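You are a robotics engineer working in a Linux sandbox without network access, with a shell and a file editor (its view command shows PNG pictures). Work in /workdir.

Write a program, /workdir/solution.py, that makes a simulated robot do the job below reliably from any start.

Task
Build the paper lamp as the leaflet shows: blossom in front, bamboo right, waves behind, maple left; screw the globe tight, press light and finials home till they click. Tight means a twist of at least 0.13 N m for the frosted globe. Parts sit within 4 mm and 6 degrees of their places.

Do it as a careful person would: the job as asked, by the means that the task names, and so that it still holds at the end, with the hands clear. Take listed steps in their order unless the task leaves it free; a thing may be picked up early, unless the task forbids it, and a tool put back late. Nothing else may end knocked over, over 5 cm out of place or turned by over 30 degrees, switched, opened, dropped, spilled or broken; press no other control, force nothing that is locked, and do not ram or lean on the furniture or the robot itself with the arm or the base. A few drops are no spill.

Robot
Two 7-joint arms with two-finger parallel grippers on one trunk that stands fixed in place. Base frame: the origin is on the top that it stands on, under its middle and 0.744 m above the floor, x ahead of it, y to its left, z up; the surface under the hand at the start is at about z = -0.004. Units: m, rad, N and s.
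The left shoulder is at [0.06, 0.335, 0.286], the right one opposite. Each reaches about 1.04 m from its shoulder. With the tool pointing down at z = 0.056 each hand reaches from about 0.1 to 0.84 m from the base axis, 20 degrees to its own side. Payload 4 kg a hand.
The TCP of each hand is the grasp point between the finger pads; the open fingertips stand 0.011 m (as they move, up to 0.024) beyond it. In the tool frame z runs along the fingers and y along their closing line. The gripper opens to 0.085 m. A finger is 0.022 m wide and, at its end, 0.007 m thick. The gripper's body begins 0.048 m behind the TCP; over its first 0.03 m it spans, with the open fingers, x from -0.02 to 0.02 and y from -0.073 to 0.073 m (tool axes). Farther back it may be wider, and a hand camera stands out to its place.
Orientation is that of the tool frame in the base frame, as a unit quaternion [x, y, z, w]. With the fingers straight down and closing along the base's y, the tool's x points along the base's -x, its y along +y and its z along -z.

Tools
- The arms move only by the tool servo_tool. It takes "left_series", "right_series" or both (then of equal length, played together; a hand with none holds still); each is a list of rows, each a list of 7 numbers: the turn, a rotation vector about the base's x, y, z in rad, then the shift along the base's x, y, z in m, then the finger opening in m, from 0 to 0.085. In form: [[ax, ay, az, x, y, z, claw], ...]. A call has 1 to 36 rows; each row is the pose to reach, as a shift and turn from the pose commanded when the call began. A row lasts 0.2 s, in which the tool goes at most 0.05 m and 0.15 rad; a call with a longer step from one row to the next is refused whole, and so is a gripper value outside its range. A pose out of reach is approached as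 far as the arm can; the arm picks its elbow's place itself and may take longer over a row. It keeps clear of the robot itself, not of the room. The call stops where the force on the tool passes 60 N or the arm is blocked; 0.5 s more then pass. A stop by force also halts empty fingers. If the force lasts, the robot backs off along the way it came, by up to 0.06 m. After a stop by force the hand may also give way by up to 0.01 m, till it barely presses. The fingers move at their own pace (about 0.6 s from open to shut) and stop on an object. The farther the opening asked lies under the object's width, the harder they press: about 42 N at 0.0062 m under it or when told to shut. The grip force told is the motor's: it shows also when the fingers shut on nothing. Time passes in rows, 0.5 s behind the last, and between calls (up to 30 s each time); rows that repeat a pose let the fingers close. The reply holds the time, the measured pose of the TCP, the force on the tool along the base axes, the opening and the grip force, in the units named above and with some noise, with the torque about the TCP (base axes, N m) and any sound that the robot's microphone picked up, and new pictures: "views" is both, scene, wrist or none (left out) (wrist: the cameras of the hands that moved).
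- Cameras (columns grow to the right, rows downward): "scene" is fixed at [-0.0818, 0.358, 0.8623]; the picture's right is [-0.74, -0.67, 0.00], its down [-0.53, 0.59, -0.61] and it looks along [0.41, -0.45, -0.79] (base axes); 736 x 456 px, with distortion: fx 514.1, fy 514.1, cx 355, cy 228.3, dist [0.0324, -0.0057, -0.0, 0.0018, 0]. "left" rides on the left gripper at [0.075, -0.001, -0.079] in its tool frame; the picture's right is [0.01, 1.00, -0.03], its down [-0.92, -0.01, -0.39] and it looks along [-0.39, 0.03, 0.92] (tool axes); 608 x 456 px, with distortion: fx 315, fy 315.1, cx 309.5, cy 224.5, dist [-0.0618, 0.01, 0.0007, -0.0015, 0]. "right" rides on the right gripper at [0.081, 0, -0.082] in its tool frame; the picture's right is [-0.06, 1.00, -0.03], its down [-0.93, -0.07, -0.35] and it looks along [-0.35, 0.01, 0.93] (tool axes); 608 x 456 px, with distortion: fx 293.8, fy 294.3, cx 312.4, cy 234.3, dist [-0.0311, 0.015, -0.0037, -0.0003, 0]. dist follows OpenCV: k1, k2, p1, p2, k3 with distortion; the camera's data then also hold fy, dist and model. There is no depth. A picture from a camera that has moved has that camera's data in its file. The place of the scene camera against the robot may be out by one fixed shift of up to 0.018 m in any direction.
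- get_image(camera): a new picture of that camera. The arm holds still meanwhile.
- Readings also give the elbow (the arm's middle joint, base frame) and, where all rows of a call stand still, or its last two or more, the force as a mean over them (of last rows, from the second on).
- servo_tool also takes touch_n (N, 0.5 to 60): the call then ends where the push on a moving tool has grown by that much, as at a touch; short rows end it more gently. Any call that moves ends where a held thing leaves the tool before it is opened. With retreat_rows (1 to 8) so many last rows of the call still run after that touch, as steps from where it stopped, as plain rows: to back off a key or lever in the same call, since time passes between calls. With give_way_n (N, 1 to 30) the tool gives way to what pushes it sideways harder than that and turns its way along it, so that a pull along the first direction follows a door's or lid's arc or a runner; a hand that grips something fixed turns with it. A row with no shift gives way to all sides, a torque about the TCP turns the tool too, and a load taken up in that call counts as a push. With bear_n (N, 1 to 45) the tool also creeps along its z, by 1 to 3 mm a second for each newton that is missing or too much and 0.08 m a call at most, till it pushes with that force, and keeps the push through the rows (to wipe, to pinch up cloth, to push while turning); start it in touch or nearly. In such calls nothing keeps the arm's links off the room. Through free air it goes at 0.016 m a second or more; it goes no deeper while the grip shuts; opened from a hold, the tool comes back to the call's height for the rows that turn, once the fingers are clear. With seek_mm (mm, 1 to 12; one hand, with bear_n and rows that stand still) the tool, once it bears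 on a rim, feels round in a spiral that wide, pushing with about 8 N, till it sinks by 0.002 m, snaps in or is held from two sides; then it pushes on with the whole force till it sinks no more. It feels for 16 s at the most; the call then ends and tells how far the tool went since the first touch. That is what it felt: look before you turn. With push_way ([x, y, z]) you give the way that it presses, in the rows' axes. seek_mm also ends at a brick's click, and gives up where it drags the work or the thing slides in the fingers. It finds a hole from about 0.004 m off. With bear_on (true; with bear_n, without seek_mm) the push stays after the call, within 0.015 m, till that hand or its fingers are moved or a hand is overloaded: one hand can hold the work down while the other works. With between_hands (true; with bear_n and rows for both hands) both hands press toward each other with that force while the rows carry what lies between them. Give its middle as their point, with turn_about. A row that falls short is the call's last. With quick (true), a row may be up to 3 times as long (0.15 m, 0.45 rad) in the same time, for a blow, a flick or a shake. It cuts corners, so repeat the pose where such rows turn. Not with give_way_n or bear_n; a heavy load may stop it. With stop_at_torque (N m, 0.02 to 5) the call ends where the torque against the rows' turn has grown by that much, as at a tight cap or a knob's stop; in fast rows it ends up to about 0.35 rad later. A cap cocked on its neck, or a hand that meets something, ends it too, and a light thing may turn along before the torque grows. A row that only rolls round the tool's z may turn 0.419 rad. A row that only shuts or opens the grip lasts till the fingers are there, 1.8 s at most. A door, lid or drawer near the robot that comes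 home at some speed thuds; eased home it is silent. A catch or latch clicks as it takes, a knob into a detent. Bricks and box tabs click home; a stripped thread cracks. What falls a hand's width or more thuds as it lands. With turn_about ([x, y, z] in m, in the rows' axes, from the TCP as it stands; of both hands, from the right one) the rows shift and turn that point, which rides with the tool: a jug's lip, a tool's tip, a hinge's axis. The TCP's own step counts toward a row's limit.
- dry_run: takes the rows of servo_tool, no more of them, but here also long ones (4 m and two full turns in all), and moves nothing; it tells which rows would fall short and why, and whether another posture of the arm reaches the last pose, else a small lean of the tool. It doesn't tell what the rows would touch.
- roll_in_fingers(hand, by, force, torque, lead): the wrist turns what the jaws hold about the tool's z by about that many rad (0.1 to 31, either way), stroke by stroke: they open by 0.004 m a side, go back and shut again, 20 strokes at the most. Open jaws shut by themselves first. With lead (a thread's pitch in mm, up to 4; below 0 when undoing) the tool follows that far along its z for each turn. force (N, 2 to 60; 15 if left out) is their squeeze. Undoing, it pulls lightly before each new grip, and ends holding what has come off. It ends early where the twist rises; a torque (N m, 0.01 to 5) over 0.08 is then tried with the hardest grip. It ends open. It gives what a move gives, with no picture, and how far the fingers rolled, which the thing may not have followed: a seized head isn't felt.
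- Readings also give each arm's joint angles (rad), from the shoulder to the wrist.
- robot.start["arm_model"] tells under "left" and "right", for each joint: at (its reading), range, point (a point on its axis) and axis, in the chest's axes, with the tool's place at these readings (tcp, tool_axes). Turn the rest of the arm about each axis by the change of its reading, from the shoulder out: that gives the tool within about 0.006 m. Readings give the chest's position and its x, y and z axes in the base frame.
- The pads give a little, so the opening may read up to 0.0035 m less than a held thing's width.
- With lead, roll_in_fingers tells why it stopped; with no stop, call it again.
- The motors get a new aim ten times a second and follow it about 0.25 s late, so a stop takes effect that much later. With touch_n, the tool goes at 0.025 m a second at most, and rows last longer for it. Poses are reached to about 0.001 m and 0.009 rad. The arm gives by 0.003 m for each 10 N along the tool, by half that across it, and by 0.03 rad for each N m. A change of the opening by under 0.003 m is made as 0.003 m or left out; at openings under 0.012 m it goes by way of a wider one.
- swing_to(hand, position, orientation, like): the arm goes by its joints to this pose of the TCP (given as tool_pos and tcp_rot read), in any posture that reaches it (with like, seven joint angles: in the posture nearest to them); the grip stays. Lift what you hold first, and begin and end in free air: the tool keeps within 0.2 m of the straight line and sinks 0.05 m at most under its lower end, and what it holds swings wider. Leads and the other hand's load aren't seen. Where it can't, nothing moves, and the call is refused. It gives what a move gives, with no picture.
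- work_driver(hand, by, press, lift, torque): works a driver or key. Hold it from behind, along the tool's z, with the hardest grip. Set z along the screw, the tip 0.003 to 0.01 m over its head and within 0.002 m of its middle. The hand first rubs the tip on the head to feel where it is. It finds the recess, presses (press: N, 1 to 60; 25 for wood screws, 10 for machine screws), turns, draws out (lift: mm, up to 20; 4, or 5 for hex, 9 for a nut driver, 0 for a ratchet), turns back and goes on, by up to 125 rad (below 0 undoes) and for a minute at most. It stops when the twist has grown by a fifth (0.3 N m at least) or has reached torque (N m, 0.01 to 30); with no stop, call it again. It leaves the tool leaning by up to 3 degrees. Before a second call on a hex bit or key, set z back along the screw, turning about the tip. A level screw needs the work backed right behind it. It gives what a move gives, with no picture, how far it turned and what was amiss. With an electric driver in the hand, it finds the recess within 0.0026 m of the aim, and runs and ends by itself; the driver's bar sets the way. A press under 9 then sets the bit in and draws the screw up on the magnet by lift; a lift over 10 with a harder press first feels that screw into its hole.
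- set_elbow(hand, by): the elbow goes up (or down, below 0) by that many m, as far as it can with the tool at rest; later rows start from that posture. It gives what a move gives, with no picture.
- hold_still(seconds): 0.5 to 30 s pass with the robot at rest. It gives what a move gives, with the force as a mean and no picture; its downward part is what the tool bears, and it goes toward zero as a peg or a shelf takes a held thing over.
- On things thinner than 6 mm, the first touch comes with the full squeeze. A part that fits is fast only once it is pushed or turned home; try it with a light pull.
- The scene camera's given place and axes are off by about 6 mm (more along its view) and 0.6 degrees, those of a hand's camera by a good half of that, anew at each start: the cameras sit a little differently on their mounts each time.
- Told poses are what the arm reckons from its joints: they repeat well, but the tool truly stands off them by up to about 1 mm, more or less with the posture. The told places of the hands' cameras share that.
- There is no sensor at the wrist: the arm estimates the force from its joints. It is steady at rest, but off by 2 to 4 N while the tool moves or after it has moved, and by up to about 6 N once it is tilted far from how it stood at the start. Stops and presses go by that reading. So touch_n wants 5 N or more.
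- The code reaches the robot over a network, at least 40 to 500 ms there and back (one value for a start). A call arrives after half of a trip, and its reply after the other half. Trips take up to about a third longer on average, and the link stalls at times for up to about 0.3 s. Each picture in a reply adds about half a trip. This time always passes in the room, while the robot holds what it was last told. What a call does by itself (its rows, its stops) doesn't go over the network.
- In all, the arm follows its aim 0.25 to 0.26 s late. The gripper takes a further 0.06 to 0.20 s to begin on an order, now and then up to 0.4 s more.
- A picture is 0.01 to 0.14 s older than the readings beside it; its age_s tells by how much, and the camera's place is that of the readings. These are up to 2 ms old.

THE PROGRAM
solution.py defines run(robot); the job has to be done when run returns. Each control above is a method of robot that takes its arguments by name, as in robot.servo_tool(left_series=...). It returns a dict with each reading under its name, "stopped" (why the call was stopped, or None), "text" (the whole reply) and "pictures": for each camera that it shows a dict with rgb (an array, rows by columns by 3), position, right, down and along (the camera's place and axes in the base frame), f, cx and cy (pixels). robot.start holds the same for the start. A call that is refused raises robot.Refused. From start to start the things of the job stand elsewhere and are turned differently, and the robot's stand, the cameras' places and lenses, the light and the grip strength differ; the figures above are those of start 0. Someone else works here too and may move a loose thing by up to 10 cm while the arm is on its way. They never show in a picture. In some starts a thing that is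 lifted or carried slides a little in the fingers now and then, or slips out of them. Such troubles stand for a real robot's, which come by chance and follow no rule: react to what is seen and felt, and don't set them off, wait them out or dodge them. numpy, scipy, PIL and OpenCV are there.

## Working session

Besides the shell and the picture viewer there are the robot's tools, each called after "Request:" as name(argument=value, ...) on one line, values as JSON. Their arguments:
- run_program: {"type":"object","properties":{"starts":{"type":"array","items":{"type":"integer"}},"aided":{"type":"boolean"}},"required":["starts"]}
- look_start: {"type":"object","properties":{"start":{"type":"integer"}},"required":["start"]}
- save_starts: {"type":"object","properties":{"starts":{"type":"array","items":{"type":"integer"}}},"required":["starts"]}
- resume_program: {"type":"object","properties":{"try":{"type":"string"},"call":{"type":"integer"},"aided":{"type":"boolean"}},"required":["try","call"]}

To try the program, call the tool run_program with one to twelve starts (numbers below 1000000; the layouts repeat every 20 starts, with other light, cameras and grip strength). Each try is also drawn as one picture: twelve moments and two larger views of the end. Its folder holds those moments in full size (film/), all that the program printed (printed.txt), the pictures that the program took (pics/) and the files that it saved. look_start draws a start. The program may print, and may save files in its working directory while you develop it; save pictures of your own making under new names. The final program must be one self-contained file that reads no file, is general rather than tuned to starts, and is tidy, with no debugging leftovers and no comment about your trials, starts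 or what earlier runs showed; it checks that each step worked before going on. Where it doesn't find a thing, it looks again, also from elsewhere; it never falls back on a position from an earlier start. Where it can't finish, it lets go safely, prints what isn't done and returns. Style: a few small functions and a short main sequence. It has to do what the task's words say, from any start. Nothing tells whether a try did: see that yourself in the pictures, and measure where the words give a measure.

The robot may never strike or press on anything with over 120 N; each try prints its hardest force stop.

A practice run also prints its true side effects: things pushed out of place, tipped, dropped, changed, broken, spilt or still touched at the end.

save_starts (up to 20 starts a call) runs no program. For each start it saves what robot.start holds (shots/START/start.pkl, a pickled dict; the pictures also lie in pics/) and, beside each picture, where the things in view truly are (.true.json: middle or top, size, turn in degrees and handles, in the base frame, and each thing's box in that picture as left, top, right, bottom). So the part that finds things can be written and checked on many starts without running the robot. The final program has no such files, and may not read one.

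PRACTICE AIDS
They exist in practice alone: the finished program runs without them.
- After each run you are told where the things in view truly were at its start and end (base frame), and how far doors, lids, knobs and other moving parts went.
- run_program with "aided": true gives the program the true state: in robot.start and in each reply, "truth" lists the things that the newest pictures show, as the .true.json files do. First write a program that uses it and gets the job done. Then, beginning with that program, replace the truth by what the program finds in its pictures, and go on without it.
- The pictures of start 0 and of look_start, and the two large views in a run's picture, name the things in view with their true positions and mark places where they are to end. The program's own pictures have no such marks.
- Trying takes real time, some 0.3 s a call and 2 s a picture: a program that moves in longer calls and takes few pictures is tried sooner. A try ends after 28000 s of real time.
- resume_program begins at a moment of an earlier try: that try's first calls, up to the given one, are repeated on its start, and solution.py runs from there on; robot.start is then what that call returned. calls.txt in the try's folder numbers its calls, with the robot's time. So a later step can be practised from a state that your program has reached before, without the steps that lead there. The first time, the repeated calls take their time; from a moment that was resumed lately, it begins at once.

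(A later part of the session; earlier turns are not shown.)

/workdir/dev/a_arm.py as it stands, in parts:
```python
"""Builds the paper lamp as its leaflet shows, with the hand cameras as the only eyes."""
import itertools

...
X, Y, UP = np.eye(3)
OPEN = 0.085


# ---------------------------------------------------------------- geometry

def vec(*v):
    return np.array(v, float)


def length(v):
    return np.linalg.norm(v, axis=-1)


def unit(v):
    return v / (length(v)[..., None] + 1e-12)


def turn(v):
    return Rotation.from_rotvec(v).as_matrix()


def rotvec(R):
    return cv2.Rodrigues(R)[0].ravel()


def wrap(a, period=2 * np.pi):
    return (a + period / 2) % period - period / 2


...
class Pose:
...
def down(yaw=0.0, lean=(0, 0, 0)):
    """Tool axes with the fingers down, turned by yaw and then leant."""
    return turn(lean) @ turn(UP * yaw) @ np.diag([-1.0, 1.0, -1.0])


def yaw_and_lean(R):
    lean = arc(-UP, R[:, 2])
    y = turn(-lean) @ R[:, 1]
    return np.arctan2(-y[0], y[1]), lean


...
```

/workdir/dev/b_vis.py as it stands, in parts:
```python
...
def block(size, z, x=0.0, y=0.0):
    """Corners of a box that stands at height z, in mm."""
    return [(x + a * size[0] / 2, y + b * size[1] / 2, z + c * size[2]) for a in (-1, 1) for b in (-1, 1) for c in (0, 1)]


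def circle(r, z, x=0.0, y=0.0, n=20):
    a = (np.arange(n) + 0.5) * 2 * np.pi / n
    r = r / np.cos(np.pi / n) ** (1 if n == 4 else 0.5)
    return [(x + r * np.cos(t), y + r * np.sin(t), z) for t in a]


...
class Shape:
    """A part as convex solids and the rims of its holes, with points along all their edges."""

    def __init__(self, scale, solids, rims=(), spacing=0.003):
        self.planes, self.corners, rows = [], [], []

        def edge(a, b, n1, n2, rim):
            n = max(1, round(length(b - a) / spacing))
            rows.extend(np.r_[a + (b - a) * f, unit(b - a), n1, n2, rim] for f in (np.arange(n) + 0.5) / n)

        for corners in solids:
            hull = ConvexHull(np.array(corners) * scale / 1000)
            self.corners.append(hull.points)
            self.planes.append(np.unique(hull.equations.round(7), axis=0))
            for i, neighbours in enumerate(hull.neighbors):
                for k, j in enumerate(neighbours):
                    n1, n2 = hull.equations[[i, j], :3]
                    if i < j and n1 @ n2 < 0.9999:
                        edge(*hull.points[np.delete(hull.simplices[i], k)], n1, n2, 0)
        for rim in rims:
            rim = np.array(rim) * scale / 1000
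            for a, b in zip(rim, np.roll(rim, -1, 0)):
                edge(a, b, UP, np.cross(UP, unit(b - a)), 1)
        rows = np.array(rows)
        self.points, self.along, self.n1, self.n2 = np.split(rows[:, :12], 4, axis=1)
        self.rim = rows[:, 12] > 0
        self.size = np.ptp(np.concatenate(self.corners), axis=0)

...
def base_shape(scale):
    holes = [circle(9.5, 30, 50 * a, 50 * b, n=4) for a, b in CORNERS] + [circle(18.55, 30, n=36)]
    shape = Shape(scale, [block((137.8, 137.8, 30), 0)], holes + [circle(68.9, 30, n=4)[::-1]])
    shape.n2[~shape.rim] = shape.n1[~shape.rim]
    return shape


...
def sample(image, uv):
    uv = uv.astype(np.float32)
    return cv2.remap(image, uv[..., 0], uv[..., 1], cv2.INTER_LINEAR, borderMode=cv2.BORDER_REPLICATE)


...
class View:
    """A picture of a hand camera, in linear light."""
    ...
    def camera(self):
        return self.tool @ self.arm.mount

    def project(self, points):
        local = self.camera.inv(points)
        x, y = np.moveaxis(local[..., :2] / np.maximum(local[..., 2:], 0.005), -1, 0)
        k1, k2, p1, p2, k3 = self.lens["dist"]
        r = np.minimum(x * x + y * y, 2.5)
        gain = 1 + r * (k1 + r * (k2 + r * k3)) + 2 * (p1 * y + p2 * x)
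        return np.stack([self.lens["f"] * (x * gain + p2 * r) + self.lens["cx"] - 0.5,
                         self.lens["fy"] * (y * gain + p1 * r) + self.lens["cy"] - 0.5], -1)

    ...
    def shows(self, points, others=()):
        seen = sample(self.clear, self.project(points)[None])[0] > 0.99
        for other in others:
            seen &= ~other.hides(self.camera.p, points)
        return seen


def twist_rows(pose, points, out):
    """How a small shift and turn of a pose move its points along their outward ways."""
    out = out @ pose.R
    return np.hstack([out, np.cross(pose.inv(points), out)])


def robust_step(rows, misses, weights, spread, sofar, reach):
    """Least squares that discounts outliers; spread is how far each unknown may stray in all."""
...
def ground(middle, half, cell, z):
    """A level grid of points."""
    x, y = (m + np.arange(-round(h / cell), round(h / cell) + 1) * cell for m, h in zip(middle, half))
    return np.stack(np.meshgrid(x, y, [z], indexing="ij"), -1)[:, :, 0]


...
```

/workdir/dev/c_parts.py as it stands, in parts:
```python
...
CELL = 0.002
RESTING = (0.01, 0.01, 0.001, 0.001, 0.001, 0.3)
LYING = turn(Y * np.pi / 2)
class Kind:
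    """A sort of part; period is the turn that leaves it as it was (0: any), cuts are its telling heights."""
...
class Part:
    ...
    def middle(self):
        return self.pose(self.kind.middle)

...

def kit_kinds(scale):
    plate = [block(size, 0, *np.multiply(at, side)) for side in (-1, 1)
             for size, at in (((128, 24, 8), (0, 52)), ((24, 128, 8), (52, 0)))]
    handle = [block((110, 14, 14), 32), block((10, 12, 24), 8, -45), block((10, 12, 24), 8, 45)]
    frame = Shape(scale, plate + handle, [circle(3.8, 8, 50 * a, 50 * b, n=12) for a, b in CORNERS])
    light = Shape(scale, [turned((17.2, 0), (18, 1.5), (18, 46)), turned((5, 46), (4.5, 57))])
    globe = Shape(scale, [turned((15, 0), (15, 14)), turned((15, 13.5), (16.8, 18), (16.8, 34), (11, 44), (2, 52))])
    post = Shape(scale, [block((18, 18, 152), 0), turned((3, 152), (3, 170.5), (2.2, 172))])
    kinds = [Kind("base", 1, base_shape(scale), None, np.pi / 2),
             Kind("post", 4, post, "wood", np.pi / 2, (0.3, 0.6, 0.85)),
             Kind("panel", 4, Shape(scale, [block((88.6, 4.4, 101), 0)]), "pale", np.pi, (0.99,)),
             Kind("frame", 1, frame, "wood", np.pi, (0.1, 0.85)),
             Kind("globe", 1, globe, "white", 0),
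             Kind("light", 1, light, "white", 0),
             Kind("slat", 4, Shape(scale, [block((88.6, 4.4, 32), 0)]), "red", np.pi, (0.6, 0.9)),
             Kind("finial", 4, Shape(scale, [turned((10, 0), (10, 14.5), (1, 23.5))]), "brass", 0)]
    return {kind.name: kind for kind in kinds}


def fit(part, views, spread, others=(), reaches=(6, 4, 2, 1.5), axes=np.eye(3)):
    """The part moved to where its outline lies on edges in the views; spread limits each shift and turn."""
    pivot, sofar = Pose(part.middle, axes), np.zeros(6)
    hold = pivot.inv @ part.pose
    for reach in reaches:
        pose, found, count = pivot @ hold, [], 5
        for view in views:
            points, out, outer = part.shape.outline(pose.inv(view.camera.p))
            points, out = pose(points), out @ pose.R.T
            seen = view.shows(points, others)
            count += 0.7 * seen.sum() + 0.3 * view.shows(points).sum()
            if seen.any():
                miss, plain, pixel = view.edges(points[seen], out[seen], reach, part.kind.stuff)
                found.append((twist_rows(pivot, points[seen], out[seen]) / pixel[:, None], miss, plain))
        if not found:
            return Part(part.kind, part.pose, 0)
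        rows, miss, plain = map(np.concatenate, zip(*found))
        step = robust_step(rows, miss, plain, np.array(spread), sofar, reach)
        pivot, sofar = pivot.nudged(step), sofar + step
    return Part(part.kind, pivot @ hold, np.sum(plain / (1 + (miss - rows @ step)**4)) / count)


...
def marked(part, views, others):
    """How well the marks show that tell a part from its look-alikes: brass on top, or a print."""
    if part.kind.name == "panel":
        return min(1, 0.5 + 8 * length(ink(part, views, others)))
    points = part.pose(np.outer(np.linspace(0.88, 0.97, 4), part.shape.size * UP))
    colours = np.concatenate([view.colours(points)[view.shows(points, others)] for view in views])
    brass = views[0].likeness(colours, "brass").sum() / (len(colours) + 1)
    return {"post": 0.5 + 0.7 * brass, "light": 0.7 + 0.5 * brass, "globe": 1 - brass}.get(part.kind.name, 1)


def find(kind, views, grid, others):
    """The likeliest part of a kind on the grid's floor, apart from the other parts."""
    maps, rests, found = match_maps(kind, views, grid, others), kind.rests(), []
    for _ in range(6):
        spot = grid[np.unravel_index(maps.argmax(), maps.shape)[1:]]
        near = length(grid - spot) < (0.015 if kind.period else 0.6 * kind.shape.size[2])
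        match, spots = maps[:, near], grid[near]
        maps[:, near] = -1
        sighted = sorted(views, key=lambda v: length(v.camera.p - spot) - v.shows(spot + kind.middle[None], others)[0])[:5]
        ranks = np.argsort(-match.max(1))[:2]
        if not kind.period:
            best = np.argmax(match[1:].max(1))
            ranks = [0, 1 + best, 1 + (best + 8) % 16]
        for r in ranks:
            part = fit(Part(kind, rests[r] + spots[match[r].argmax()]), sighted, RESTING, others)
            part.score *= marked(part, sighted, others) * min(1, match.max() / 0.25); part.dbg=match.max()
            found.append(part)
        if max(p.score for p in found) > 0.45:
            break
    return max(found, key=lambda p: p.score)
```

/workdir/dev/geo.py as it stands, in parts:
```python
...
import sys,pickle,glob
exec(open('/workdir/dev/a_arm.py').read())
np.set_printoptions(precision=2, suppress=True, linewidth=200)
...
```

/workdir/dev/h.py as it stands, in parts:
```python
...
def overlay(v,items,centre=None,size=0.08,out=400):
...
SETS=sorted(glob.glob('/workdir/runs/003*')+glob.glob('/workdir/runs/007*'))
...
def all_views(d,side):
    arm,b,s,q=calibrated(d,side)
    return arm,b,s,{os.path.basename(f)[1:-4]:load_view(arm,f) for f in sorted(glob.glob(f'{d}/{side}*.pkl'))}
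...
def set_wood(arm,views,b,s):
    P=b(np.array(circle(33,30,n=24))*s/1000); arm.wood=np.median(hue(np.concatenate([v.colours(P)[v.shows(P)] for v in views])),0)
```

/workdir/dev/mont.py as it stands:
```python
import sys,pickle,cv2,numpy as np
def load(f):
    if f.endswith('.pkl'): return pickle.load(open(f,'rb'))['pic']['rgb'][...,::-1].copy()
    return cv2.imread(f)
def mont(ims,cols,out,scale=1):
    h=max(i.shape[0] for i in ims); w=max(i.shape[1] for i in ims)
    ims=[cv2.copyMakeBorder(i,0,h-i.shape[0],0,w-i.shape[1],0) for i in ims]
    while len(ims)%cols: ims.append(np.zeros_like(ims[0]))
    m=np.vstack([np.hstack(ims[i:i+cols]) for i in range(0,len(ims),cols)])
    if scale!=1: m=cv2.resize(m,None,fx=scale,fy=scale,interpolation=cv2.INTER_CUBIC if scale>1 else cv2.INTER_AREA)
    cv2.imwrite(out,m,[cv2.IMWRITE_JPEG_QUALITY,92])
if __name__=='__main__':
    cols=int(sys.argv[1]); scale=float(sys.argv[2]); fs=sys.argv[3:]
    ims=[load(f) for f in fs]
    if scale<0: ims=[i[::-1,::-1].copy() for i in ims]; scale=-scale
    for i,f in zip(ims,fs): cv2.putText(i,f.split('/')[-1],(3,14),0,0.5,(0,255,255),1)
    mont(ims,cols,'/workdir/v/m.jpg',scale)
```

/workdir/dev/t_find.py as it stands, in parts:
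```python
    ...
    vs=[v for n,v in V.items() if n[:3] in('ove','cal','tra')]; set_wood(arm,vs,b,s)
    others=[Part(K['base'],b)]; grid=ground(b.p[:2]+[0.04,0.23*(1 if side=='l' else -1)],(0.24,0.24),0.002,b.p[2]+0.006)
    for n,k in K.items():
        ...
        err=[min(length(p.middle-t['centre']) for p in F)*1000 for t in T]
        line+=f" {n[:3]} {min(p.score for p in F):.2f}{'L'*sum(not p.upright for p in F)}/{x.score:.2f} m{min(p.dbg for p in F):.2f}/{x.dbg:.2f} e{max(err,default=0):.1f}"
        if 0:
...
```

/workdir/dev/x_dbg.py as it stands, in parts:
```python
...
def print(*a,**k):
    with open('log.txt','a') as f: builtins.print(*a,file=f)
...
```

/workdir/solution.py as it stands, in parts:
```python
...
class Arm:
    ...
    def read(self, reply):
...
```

View /workdir/v/m.jpg

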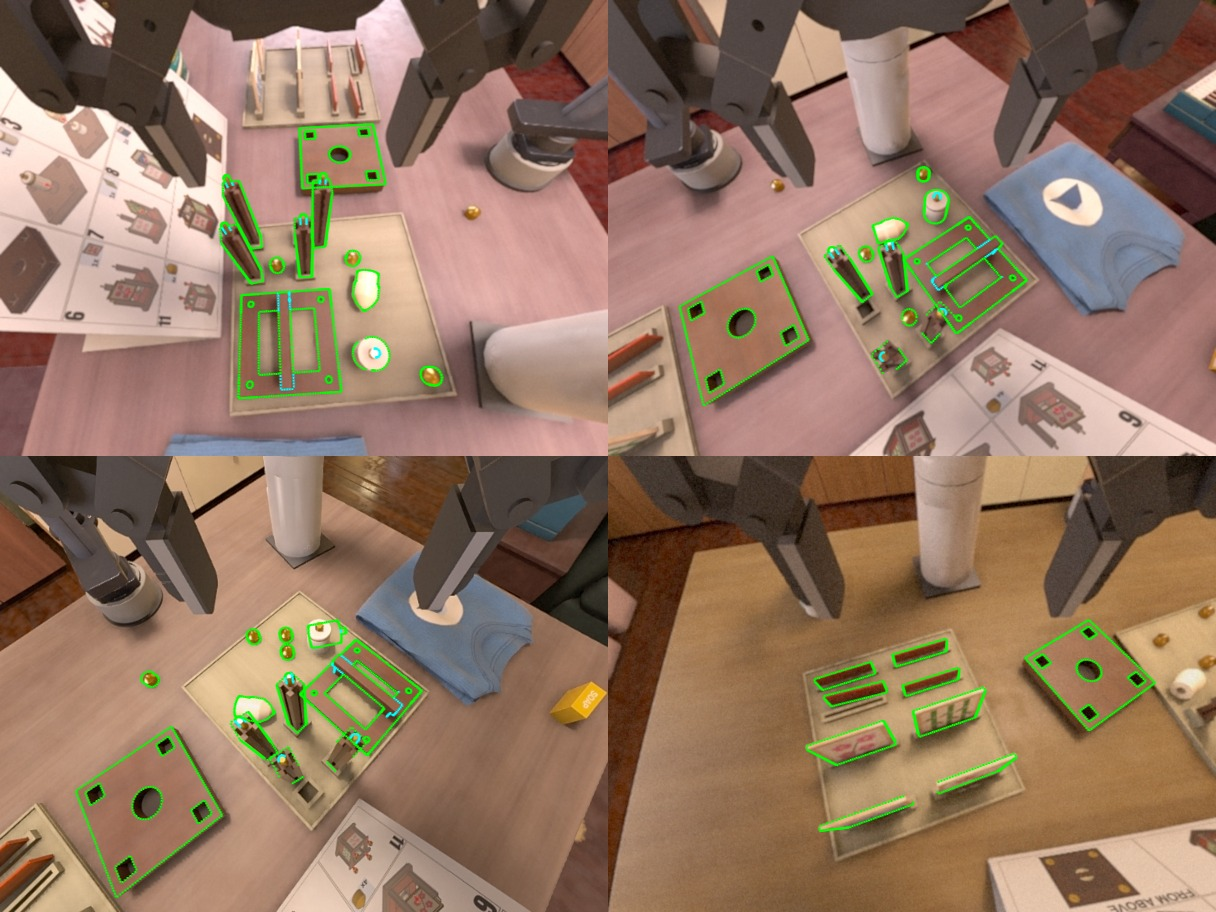

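```bash
cd /workdir && python3 - <<'EOF'
s=open('/workdir/dev/c_parts.py').read()
s=s.replace('Kind("light", 1, light, "white", 0)','Kind("light", 1, light, "white", 0, (0.5, 0.75, 0.8))')
s=s.replace('''        near = length(grid - spot) < (0.015 if kind.period else 0.6 * kind.shape.size[2])
        match, spots = maps[:, near], grid[near]
        maps[:, near] = -1
''','''        away = length(grid - spot)
        match, spots = maps[:, away < 0.015], grid[away < 0.015]
        maps[:, away < (0.015 if kind.period else 0.6 * kind.shape.size[2])] = -1
''')
open('/workdir/dev/c_parts.py','w').write(s)
EOF
sed -i 's/(0.24,0.24),0.002/(0.28,0.3),0.002/; s| m{min(p.dbg for p in F):.2f}/{x.dbg:.2f}||' dev/t_find.py
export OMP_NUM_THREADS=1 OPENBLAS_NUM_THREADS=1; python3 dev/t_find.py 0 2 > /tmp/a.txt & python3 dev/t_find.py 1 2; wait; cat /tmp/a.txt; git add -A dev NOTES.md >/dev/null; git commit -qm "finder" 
```

```text
rt1 pos .32/.04 e2.3 fra .45/.01 e.5 glo .72L/.45 e.7 lig .42/.21 e.4 fin .41/.36 e.0 pan .38/.24 e1.9 sla .38/.02 e2.7 17s
rt3 pos .40/.06 e2.1 fra .53/.04 e2.5 glo .63L/.37 e1.6 lig .35L/.22 e1.7 fin .50/.00 e.0 pan .35/.17 e2.7 sla .35/.16 e7.6 19s
102 pos .44/.06 e1.4 fra .46/.03 e1.5 glo .69L/.38 e1.0 lig .41L/.22 e1.0 fin .48/.36 e.0 pan .45/.21 e1.6 sla .39/.24 e2.6 16s
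105 pos .20/.03 e1.7 fra .41/.02 e1.3 glo .54L/.36 e1.1 lig .36/.21 e1.0 fin .46/.38 e.0 pan .35/.25 e2.5 sla .31/.16 e1.6 17s
107 pos .29/.07 e1.2 fra .45/.03 e.3 glo .56/.34 e1.2 lig .34L/.18 e.5 fin .41L/.02 e.0 pan .34/.21 e1.6 sla .41/.19 e1.1 17s
109 pos .36/.08 e1.7 fra .56/.01 e.9 glo .70L/.38 e.9 lig .41/.19 e1.4 fin .58/.00 e2.0 pan .41/.18 e1.3 sla .25/.17 e1.9 17s
111 pos .26/.07 e2.3 fra .44/.01 e.6 glo .64L/.41 e.8 lig .44/.17 e1.0 fin .24/.01 e.0 pan .38/.13 e1.6 sla .38/.10 e1.0 19s
114 pos .35/.03 e2.1 fra .48/.02 e.5 glo .62L/.36 e.8 lig .45/.19 e.7 fin .23/.03 e.0 pan .44/.15 e1.6 sla .40/.15 e1.3 17s
rt0 pos .38/.06 e1.3 fra .43/.03 e.8 glo .47/.36 e.6 lig .50/.18 e.4 fin .39/.19 e.0 pan .36/.13 e1.7 sla .42/.01 e3.8 18s
rt2 pos .37/.07 e1.2 fra .52/.04 e1.1 glo .82L/.36 e.4 lig .52L/.14 e.4 fin .49L/.31 e.0 pan .38/.20 e2.1 sla .38/.34 e2.1 17s
101 pos .42/.05 e2.0 fra .46/.05 e.8 glo .61L/.44 e.7 lig .55/.36 e.4 fin .43L/.42 e.0 pan .48/.34 e1.1 sla .47/.13 e1.1 15s
104 pos .51/.03 e.9 fra .47/.01 e1.4 glo .67L/.42 e.8 lig .50/.31 e.3 fin .54/.34 e.0 pan .37/.14 e3.2 sla .41/.15 e2.9 16s
106 pos .43/.05 e1.2 fra .52/.02 e1.4 glo .54L/.41 e1.2 lig .33L/.18 e1.2 fin .26/.01 e.0 pan .48/.26 e2.1 sla .33/.25 e2.1 15s
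108 pos .46/.04 e1.6 fra .47/.04 e1.9 glo .60L/.40 e.3 lig .45/.16 e.9 fin .53/.13 e.0 pan .36/.14 e2.1 sla .21/.11 e2.5 16s
110 pos .34/.03 e2.8 fra .41/.01 e.7 glo .54/.38 e.9 lig .30L/.17 e.9 fin .51/.01 e.0 pan .39/.16 e1.2 sla .33/.16 e1.8 18s
113 pos .36/.04 e1.3 fra .48/.02 e1.0 glo .63L/.42 e.4 lig .43L/.19 e.4 fin .45/.01 e.0 pan .44/.23 e4.0 sla .43/.26 e4.0 17sbash: git: command not found
bash: git: command not found
```

```bash
cd /workdir && mkdir -p bak && cat > /tmp/t9.py <<'EOF'
exec(open('/workdir/dev/h.py').read())
ims=[]
for n in ('1','102','105','101','104','111','114','106'):
    d=[x for x in SETS if x.endswith('start'+n)][0]
    side='l'; arm,b,s,V=all_views(d,side); K=kit_kinds(s)
    vs=[v for n,v in V.items() if n[:3] in('ove','cal','tra')]; set_wood(arm,vs,b,s)
    O=[Part(K[k],Pose(p,R)) for k,p,R in pickle.load(open(f'{d}/{side}_found.cache','rb'))]
    grid=ground(b.p[:2]+[0.04,0.23],(0.28,0.3),0.002,b.p[2]+0.006)
    for p in (O[-1],find(K['finial'],vs,grid,O)):
        for v in sorted(vs,key=lambda v: length(v.camera.p-p.middle)-v.shows(p.middle[None])[0])[:4]: ims.append(overlay(v,[(p.shape,p.pose)],p.middle,0.07,130))
        print(n,p.middle*1000,end=' ')
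mont(ims,8,'/workdir/v/m.jpg')
EOF
python3 /tmp/t9.py
```

```text
1 [175.36 122.31   9.29] 1 [557.63 509.47  10.04] 102 [207.23 167.19  12.39] 102 [568.06 424.52  12.72] 105 [235.57 183.59  13.09] 105 [590.34 437.84  13.58] 101 [194.81 339.98  10.11] 101 [176.34 121.8    7.51] 104 [177.2  245.12  14.69] 104 [529.46 411.17  13.01] 111 [228.92  75.09  13.47] 111 [ 529.68 -260.97   13.33] 114 [100.29 117.09  11.15] 114 [ 96.1  109.69  10.78] 106 [462.3  166.1   14.19] 106 [506.57 392.99  12.63] 
```

View /workdir/v/m.jpg

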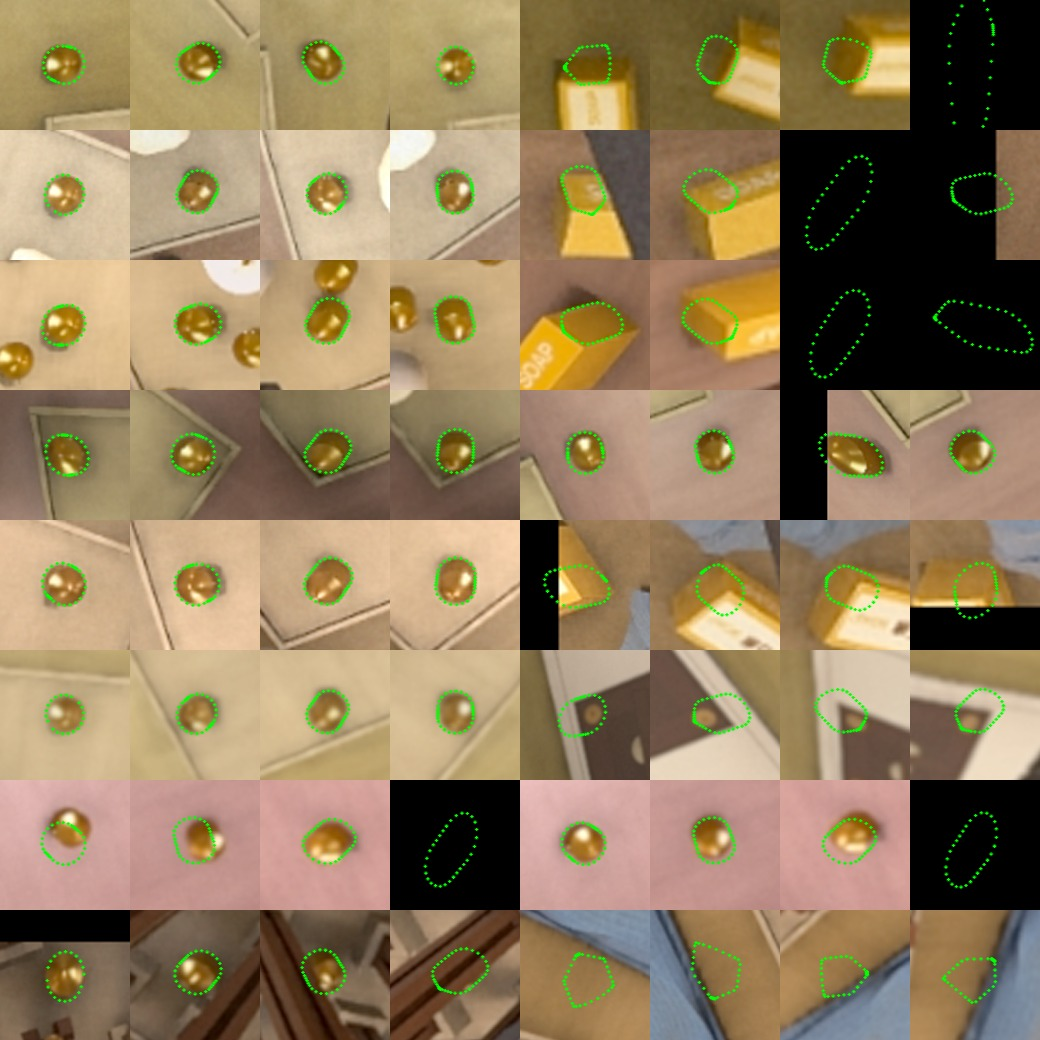

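```bash
cd /workdir
python3 - <<'EOF'
s=open('/workdir/dev/c_parts.py').read()
s=s.replace("RESTING = (0.01, 0.01, 0.001, 0.001, 0.001, 0.3)","RESTING = (0.01, 0.01, 0.002, 0.002, 0.002, 0.3)")
s=s.replace("; part.dbg=match.max()","")
s=s.replace('''    colours = np.concatenate([view.colours(points)[view.shows(points, others)] for view in views])
    brass''','''    if part.kind.name == "finial":
        points = part.middle + circle(0.017, 0)
    colours = np.concatenate([view.colours(points)[view.shows(points, others)] for view in views])
    brass''')
s=s.replace('''    return {"post": 0.5 + 0.7 * brass, "light": 0.7 + 0.5 * brass, "globe": 1 - brass}.get(part.kind.name, 1)''','''    weights = {"post": 0.5 + 0.7 * brass, "light": 0.7 + 0.5 * brass, "globe": 1 - brass, "finial": (1 - brass)**2}
    return weights.get(part.kind.name, 1)''')
s=s.replace("brass on top, or a print.","a print, or brass on top or round about.")
s=s.replace("pivot, sofar = Pose(part.middle, axes), np.zeros(6)","pivot, sofar = Pose(part.middle, axes), np.zeros(7)")
s=s.replace('''        step = robust_step(rows, miss, plain, np.array(spread), sofar, reach)''','''        rows = np.c_[rows, np.ones(len(rows))]
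        step = robust_step(rows, miss, plain, np.r_[spread, 0.1], sofar, reach) 
'''.rstrip())
s=s.replace("found.append((twist_rows(pivot, points[seen], out[seen]) / pixel[:, None], miss, plain))","found.append((twist_rows(pivot, points[seen], out[seen]) / pixel[:, None], miss - sofar[6], plain))")
s=s.replace("base_shape(scale), None, np.pi / 2)","base_shape(scale), \"wood\", np.pi / 2, (0.95,))")
s=s.replace("Shape(scale, [block((88.6, 4.4, 101), 0)])","board(101)").replace("Shape(scale, [block((88.6, 4.4, 32), 0)])","board(32)")
s=s.replace('''def kit_kinds(scale):
''','''def kit_kinds(scale):
    def board(height):
        return Shape(scale, [block((88.6, 4.4, height), 0)], least=4)

''')
open('/workdir/dev/c_parts.py','w').write(s)
s=open('/workdir/dev/b_vis.py').read()
s=s.replace("rims=(), spacing=0.003):","rims=(), least=1):").replace("max(1, round(length(b - a) / spacing))","max(least, round(length(b - a) / 0.003))")
s=s.replace('''    def project(self, points):''','''    def from_tool(self):
        """The same picture with the tool's frame as the world."""
        view = copy.copy(self)
        view.tool = Pose()
        return view

    def project(self, points):''')
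open('/workdir/dev/b_vis.py','w').write(s)
s=open('/workdir/dev/a_arm.py').read()
s=s.replace("import itertools","import copy\nimport itertools").replace('''OPEN = 0.085
''','''OPEN = 0.085


class Mishap(Exception):
    """A step did not go as planned."""
''')
open('/workdir/dev/a_arm.py','w').write(s)
EOF
cat > dev/d_arm.py <<'EOF'


# ---------------------------------------------------------------- the arms

def line(start, goal, step=0.04, long_way=False):
    """Poses along the straight way from start to goal."""
    (yaw0, lean0), (yaw1, lean1) = yaw_and_lean(start.R), yaw_and_lean(goal.R)
    spin = wrap(yaw1 - yaw0)
    spin -= long_way * np.copysign(2 * np.pi, spin)
    n = int(max(length(goal.p - start.p), (abs(spin) + length(lean1 - lean0)) * min(0.28, 30 * step)) / step) + 1
    return [Pose(start.p + (goal.p - start.p) * f, down(yaw0 + spin * f, lean0 + (lean1 - lean0) * f))
            for f in np.arange(1, n + 1) / n]


def at_least(pose, height):
    return pose + UP * max(0, height - pose.p[2])


class Arm:
    """One arm with its hand and camera; load is the part that it holds, posed in the tool's frame."""

    def __init__(self, robot, side):
        self.robot, self.side, self.sign = robot, side, 1 if side == "left" else -1
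        self.model = {key: np.array(value) for key, value in robot.start["arm_model"][side].items()}
        self.chest = np.array(robot.start["chest position"])
        self.shoulder = self.chest + self.model["point"][1]
        self.opening, self.load, self.wood = OPEN, None, None
        self.read(robot.start)
        picture = robot.start["pictures"][side]
        axes = Rotation.from_matrix(np.transpose([picture[axis] for axis in ("right", "down", "along")]))
        self.mount = self.tool.inv @ Pose(picture["position"], axes.as_matrix())

    def read(self, reply):
        position, turned_by, self.q, self.force, self.width = (
            np.array(reply[f"{self.side}_{key}"]) for key in ("tool_pos", "tcp_rot", "joint angles", "ft_force", "grip_width"))
        self.tool, self.reply = Pose(position, Rotation.from_quat(turned_by).as_matrix()), reply
        dbg_read(self)  #dbg
        if self.load and self.width < 0.5 * self.load.kind.grip.width:
            name, self.load = self.load.kind.name, None
            raise Mishap(f"the {name} slipped out of the fingers")
        return reply["stopped"]

    def call(self, control, **arguments):
        return self.read(getattr(self.robot, control)(hand=self.side, **arguments))

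    def look(self):
        return View(self, self.robot.get_image(camera=self.side)["pictures"][self.side])

    def reckon(self, q):
        """The tool's pose at joint angles q, and how it changes with them."""
        m, R, t, points, axes = self.model, np.eye(3), self.chest, [], []
        for step, point, axis in zip(turn(m["axis"] * (q - m["at"])[:, None]), m["point"], m["axis"]):
            points.append(R @ point + t)
            axes.append(R @ axis)
            R = R @ step
            t = points[-1] - R @ point
        tool = Pose(R @ m["tcp"] + t, R @ m["tool_axes"].T)
        return tool, np.hstack([np.cross(axes, tool.p - points), axes]).T

    def nearer(self, q, goal, free=1):
        """Joint angles one least step nearer to the goal, and how far off it q is."""
        tool, J = self.reckon(q)
        miss, J = np.r_[goal.p - tool.p, rotvec(goal.R @ tool.R.T)], J * free
        step = J.T @ np.linalg.solve(J @ J.T + 1e-5 * np.eye(6), miss)
        return q + step * 0.4 / max(0.4, np.abs(step).max()), length(miss)

    def allows(self, q, margin):
        return np.all((q > self.model["range"][:, 0] + margin) & (q < self.model["range"][:, 1] - margin))

    def posture(self, goal, margin=0.05):
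        """Joint angles for a tool pose with the elbow up, or None where the arm can't take it."""
        m = self.model
        upper, fore, hand = length(np.diff([*m["point"][[1, 3, 5]], m["tcp"]], axis=0))
        to = goal(-UP * hand) - self.shoulder
        bend = np.arccos(np.clip((to @ to - upper**2 - fore**2) / (2 * upper * fore), -1, 1))
        if not 0.4 < bend < m["range"][3, 1]:
            return None
        lift = np.arccos(unit(to)[2]) - np.arctan2(fore * np.sin(bend), upper + fore * np.cos(bend))
        q = vec(np.arctan2(to[1], to[0]) * m["axis"][0, 2], lift, 0, bend, 0, np.pi - lift - bend, 0)
        q[6] = wrap(yaw_and_lean(goal.R)[0] - yaw_and_lean(self.reckon(q)[0].R)[0]) * np.sign(m["axis"][6, 2])
        for _ in range(14):
            q, miss = self.nearer(q, goal, vec(1, 1, 0, 1, 1, 1, 1))
            if miss < 1e-3:
                return wrap(q) if self.allows(wrap(q), margin) else None
        return None

    def can_follow(self, poses):
        """Whether the arm would stay within its range along these poses, and end with the elbow up."""
        q = self.q
        for pose in poses:
            q, miss = self.nearer(self.nearer(q, pose)[0], pose)
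            if miss > 0.03 or not self.allows(q, 0.03):
                return False
        return abs(q[2] * np.sin(q[1])) < 0.25

    def rows(self, rows, **options):
        series = [[*map(float, row), float(self.opening)] for row in rows]
        return self.read(self.robot.servo_tool(**{self.side + "_series": series}, **options))

    def play(self, poses, **options):
        """Goes through the poses; tells why it stopped short, if it did."""
        for i in range(0, len(poses), 36):
            stopped = self.rows([np.r_[rotvec(p.R @ self.tool.R.T), p.p - self.tool.p] for p in poses[i:i + 36]], **options)
            if stopped:
                return stopped
        return None

    def move(self, goal, step=0.04, **options):
        return self.play(line(self.tool, goal, step) + [goal], **options)

    def fingers(self, opening):
        self.opening = opening
        self.rows(np.zeros((2, 6)))

    def travel(self, goal, height):
        """Up to a height, across and straight down to the goal."""
        over = at_least(goal, height)
        if self.tool.p[2] < height - 0.003:
            self.move(at_least(self.tool, height))
        ways = (line(self.tool, over, long_way=long_way) + line(over, goal) for long_way in (False, True))
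        way = next(filter(self.can_follow, ways), None)
        if way is None:
            self.swing(over)
            way = line(self.tool, over) + line(over, goal)
        self.play(way + [goal])
        if length(self.tool.p - goal.p) > 0.008:
            raise Mishap(f"the {self.side} hand did not get where it should")

    def swing(self, goal):
        """By the joints to just over the goal, in the posture with the elbow up."""
        self.move(self.tool + UP * 0.05)
        for end in (goal + UP * 0.05, goal):
            q = self.posture(end)
            if q is not None:
                log("swing", self.q, q)  #dbg
                quaternion = Rotation.from_matrix(end.R).as_quat()
                return self.call("swing_to", position=end.p.tolist(), orientation=quaternion.tolist(), like=q.tolist())
        raise Mishap(f"a pose is out of the {self.side} arm's reach")

    def over(self, point, bearing, height, offset=(0, 0)):
        """An upright tool pose with the point at an offset; at bearing 0 the camera is toward the shoulder."""
        x, y, _ = point - self.shoulder
        return Pose((*point[:2], height), down(np.arctan2(y, x) + self.sign * bearing)) @ Pose(-vec(*offset, 0))
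EOF
cat > /tmp/t9.py <<'EOF'
exec(open('/workdir/dev/h.py').read())
ims=[]
for n in ('104','102','109','106'):
    d=[x for x in SETS if x.endswith('start'+n)][0]
    arm,b,s,V=all_views(d,'r'); K=kit_kinds(s)
    O=[Part(K[k],Pose(p,R)) for k,p,R in pickle.load(open(f'{d}/r_found.cache','rb'))]
    for p in O:
        if p.kind.name=='panel':
            for sg in(1,-1):
                v=max(V.values(),key=lambda v: sg*unit(v.camera.p-p.middle)@p.pose.R[:,1]*v.shows(p.middle[None],[o for o in O if o is not p])[0])
                x,z=np.meshgrid(np.linspace(-.05,.05,100)*-sg,np.linspace(.11,0,110)); P=p.pose(np.stack([x,0*x+sg*.002,z],-1)*s)
                ims.append(sample(v.lens['rgb'][...,::-1].copy(),v.project(P)))
mont(ims,8,'/workdir/v/m.jpg')
EOF
python3 /tmp/t9.py
```

```text
(no output)
```

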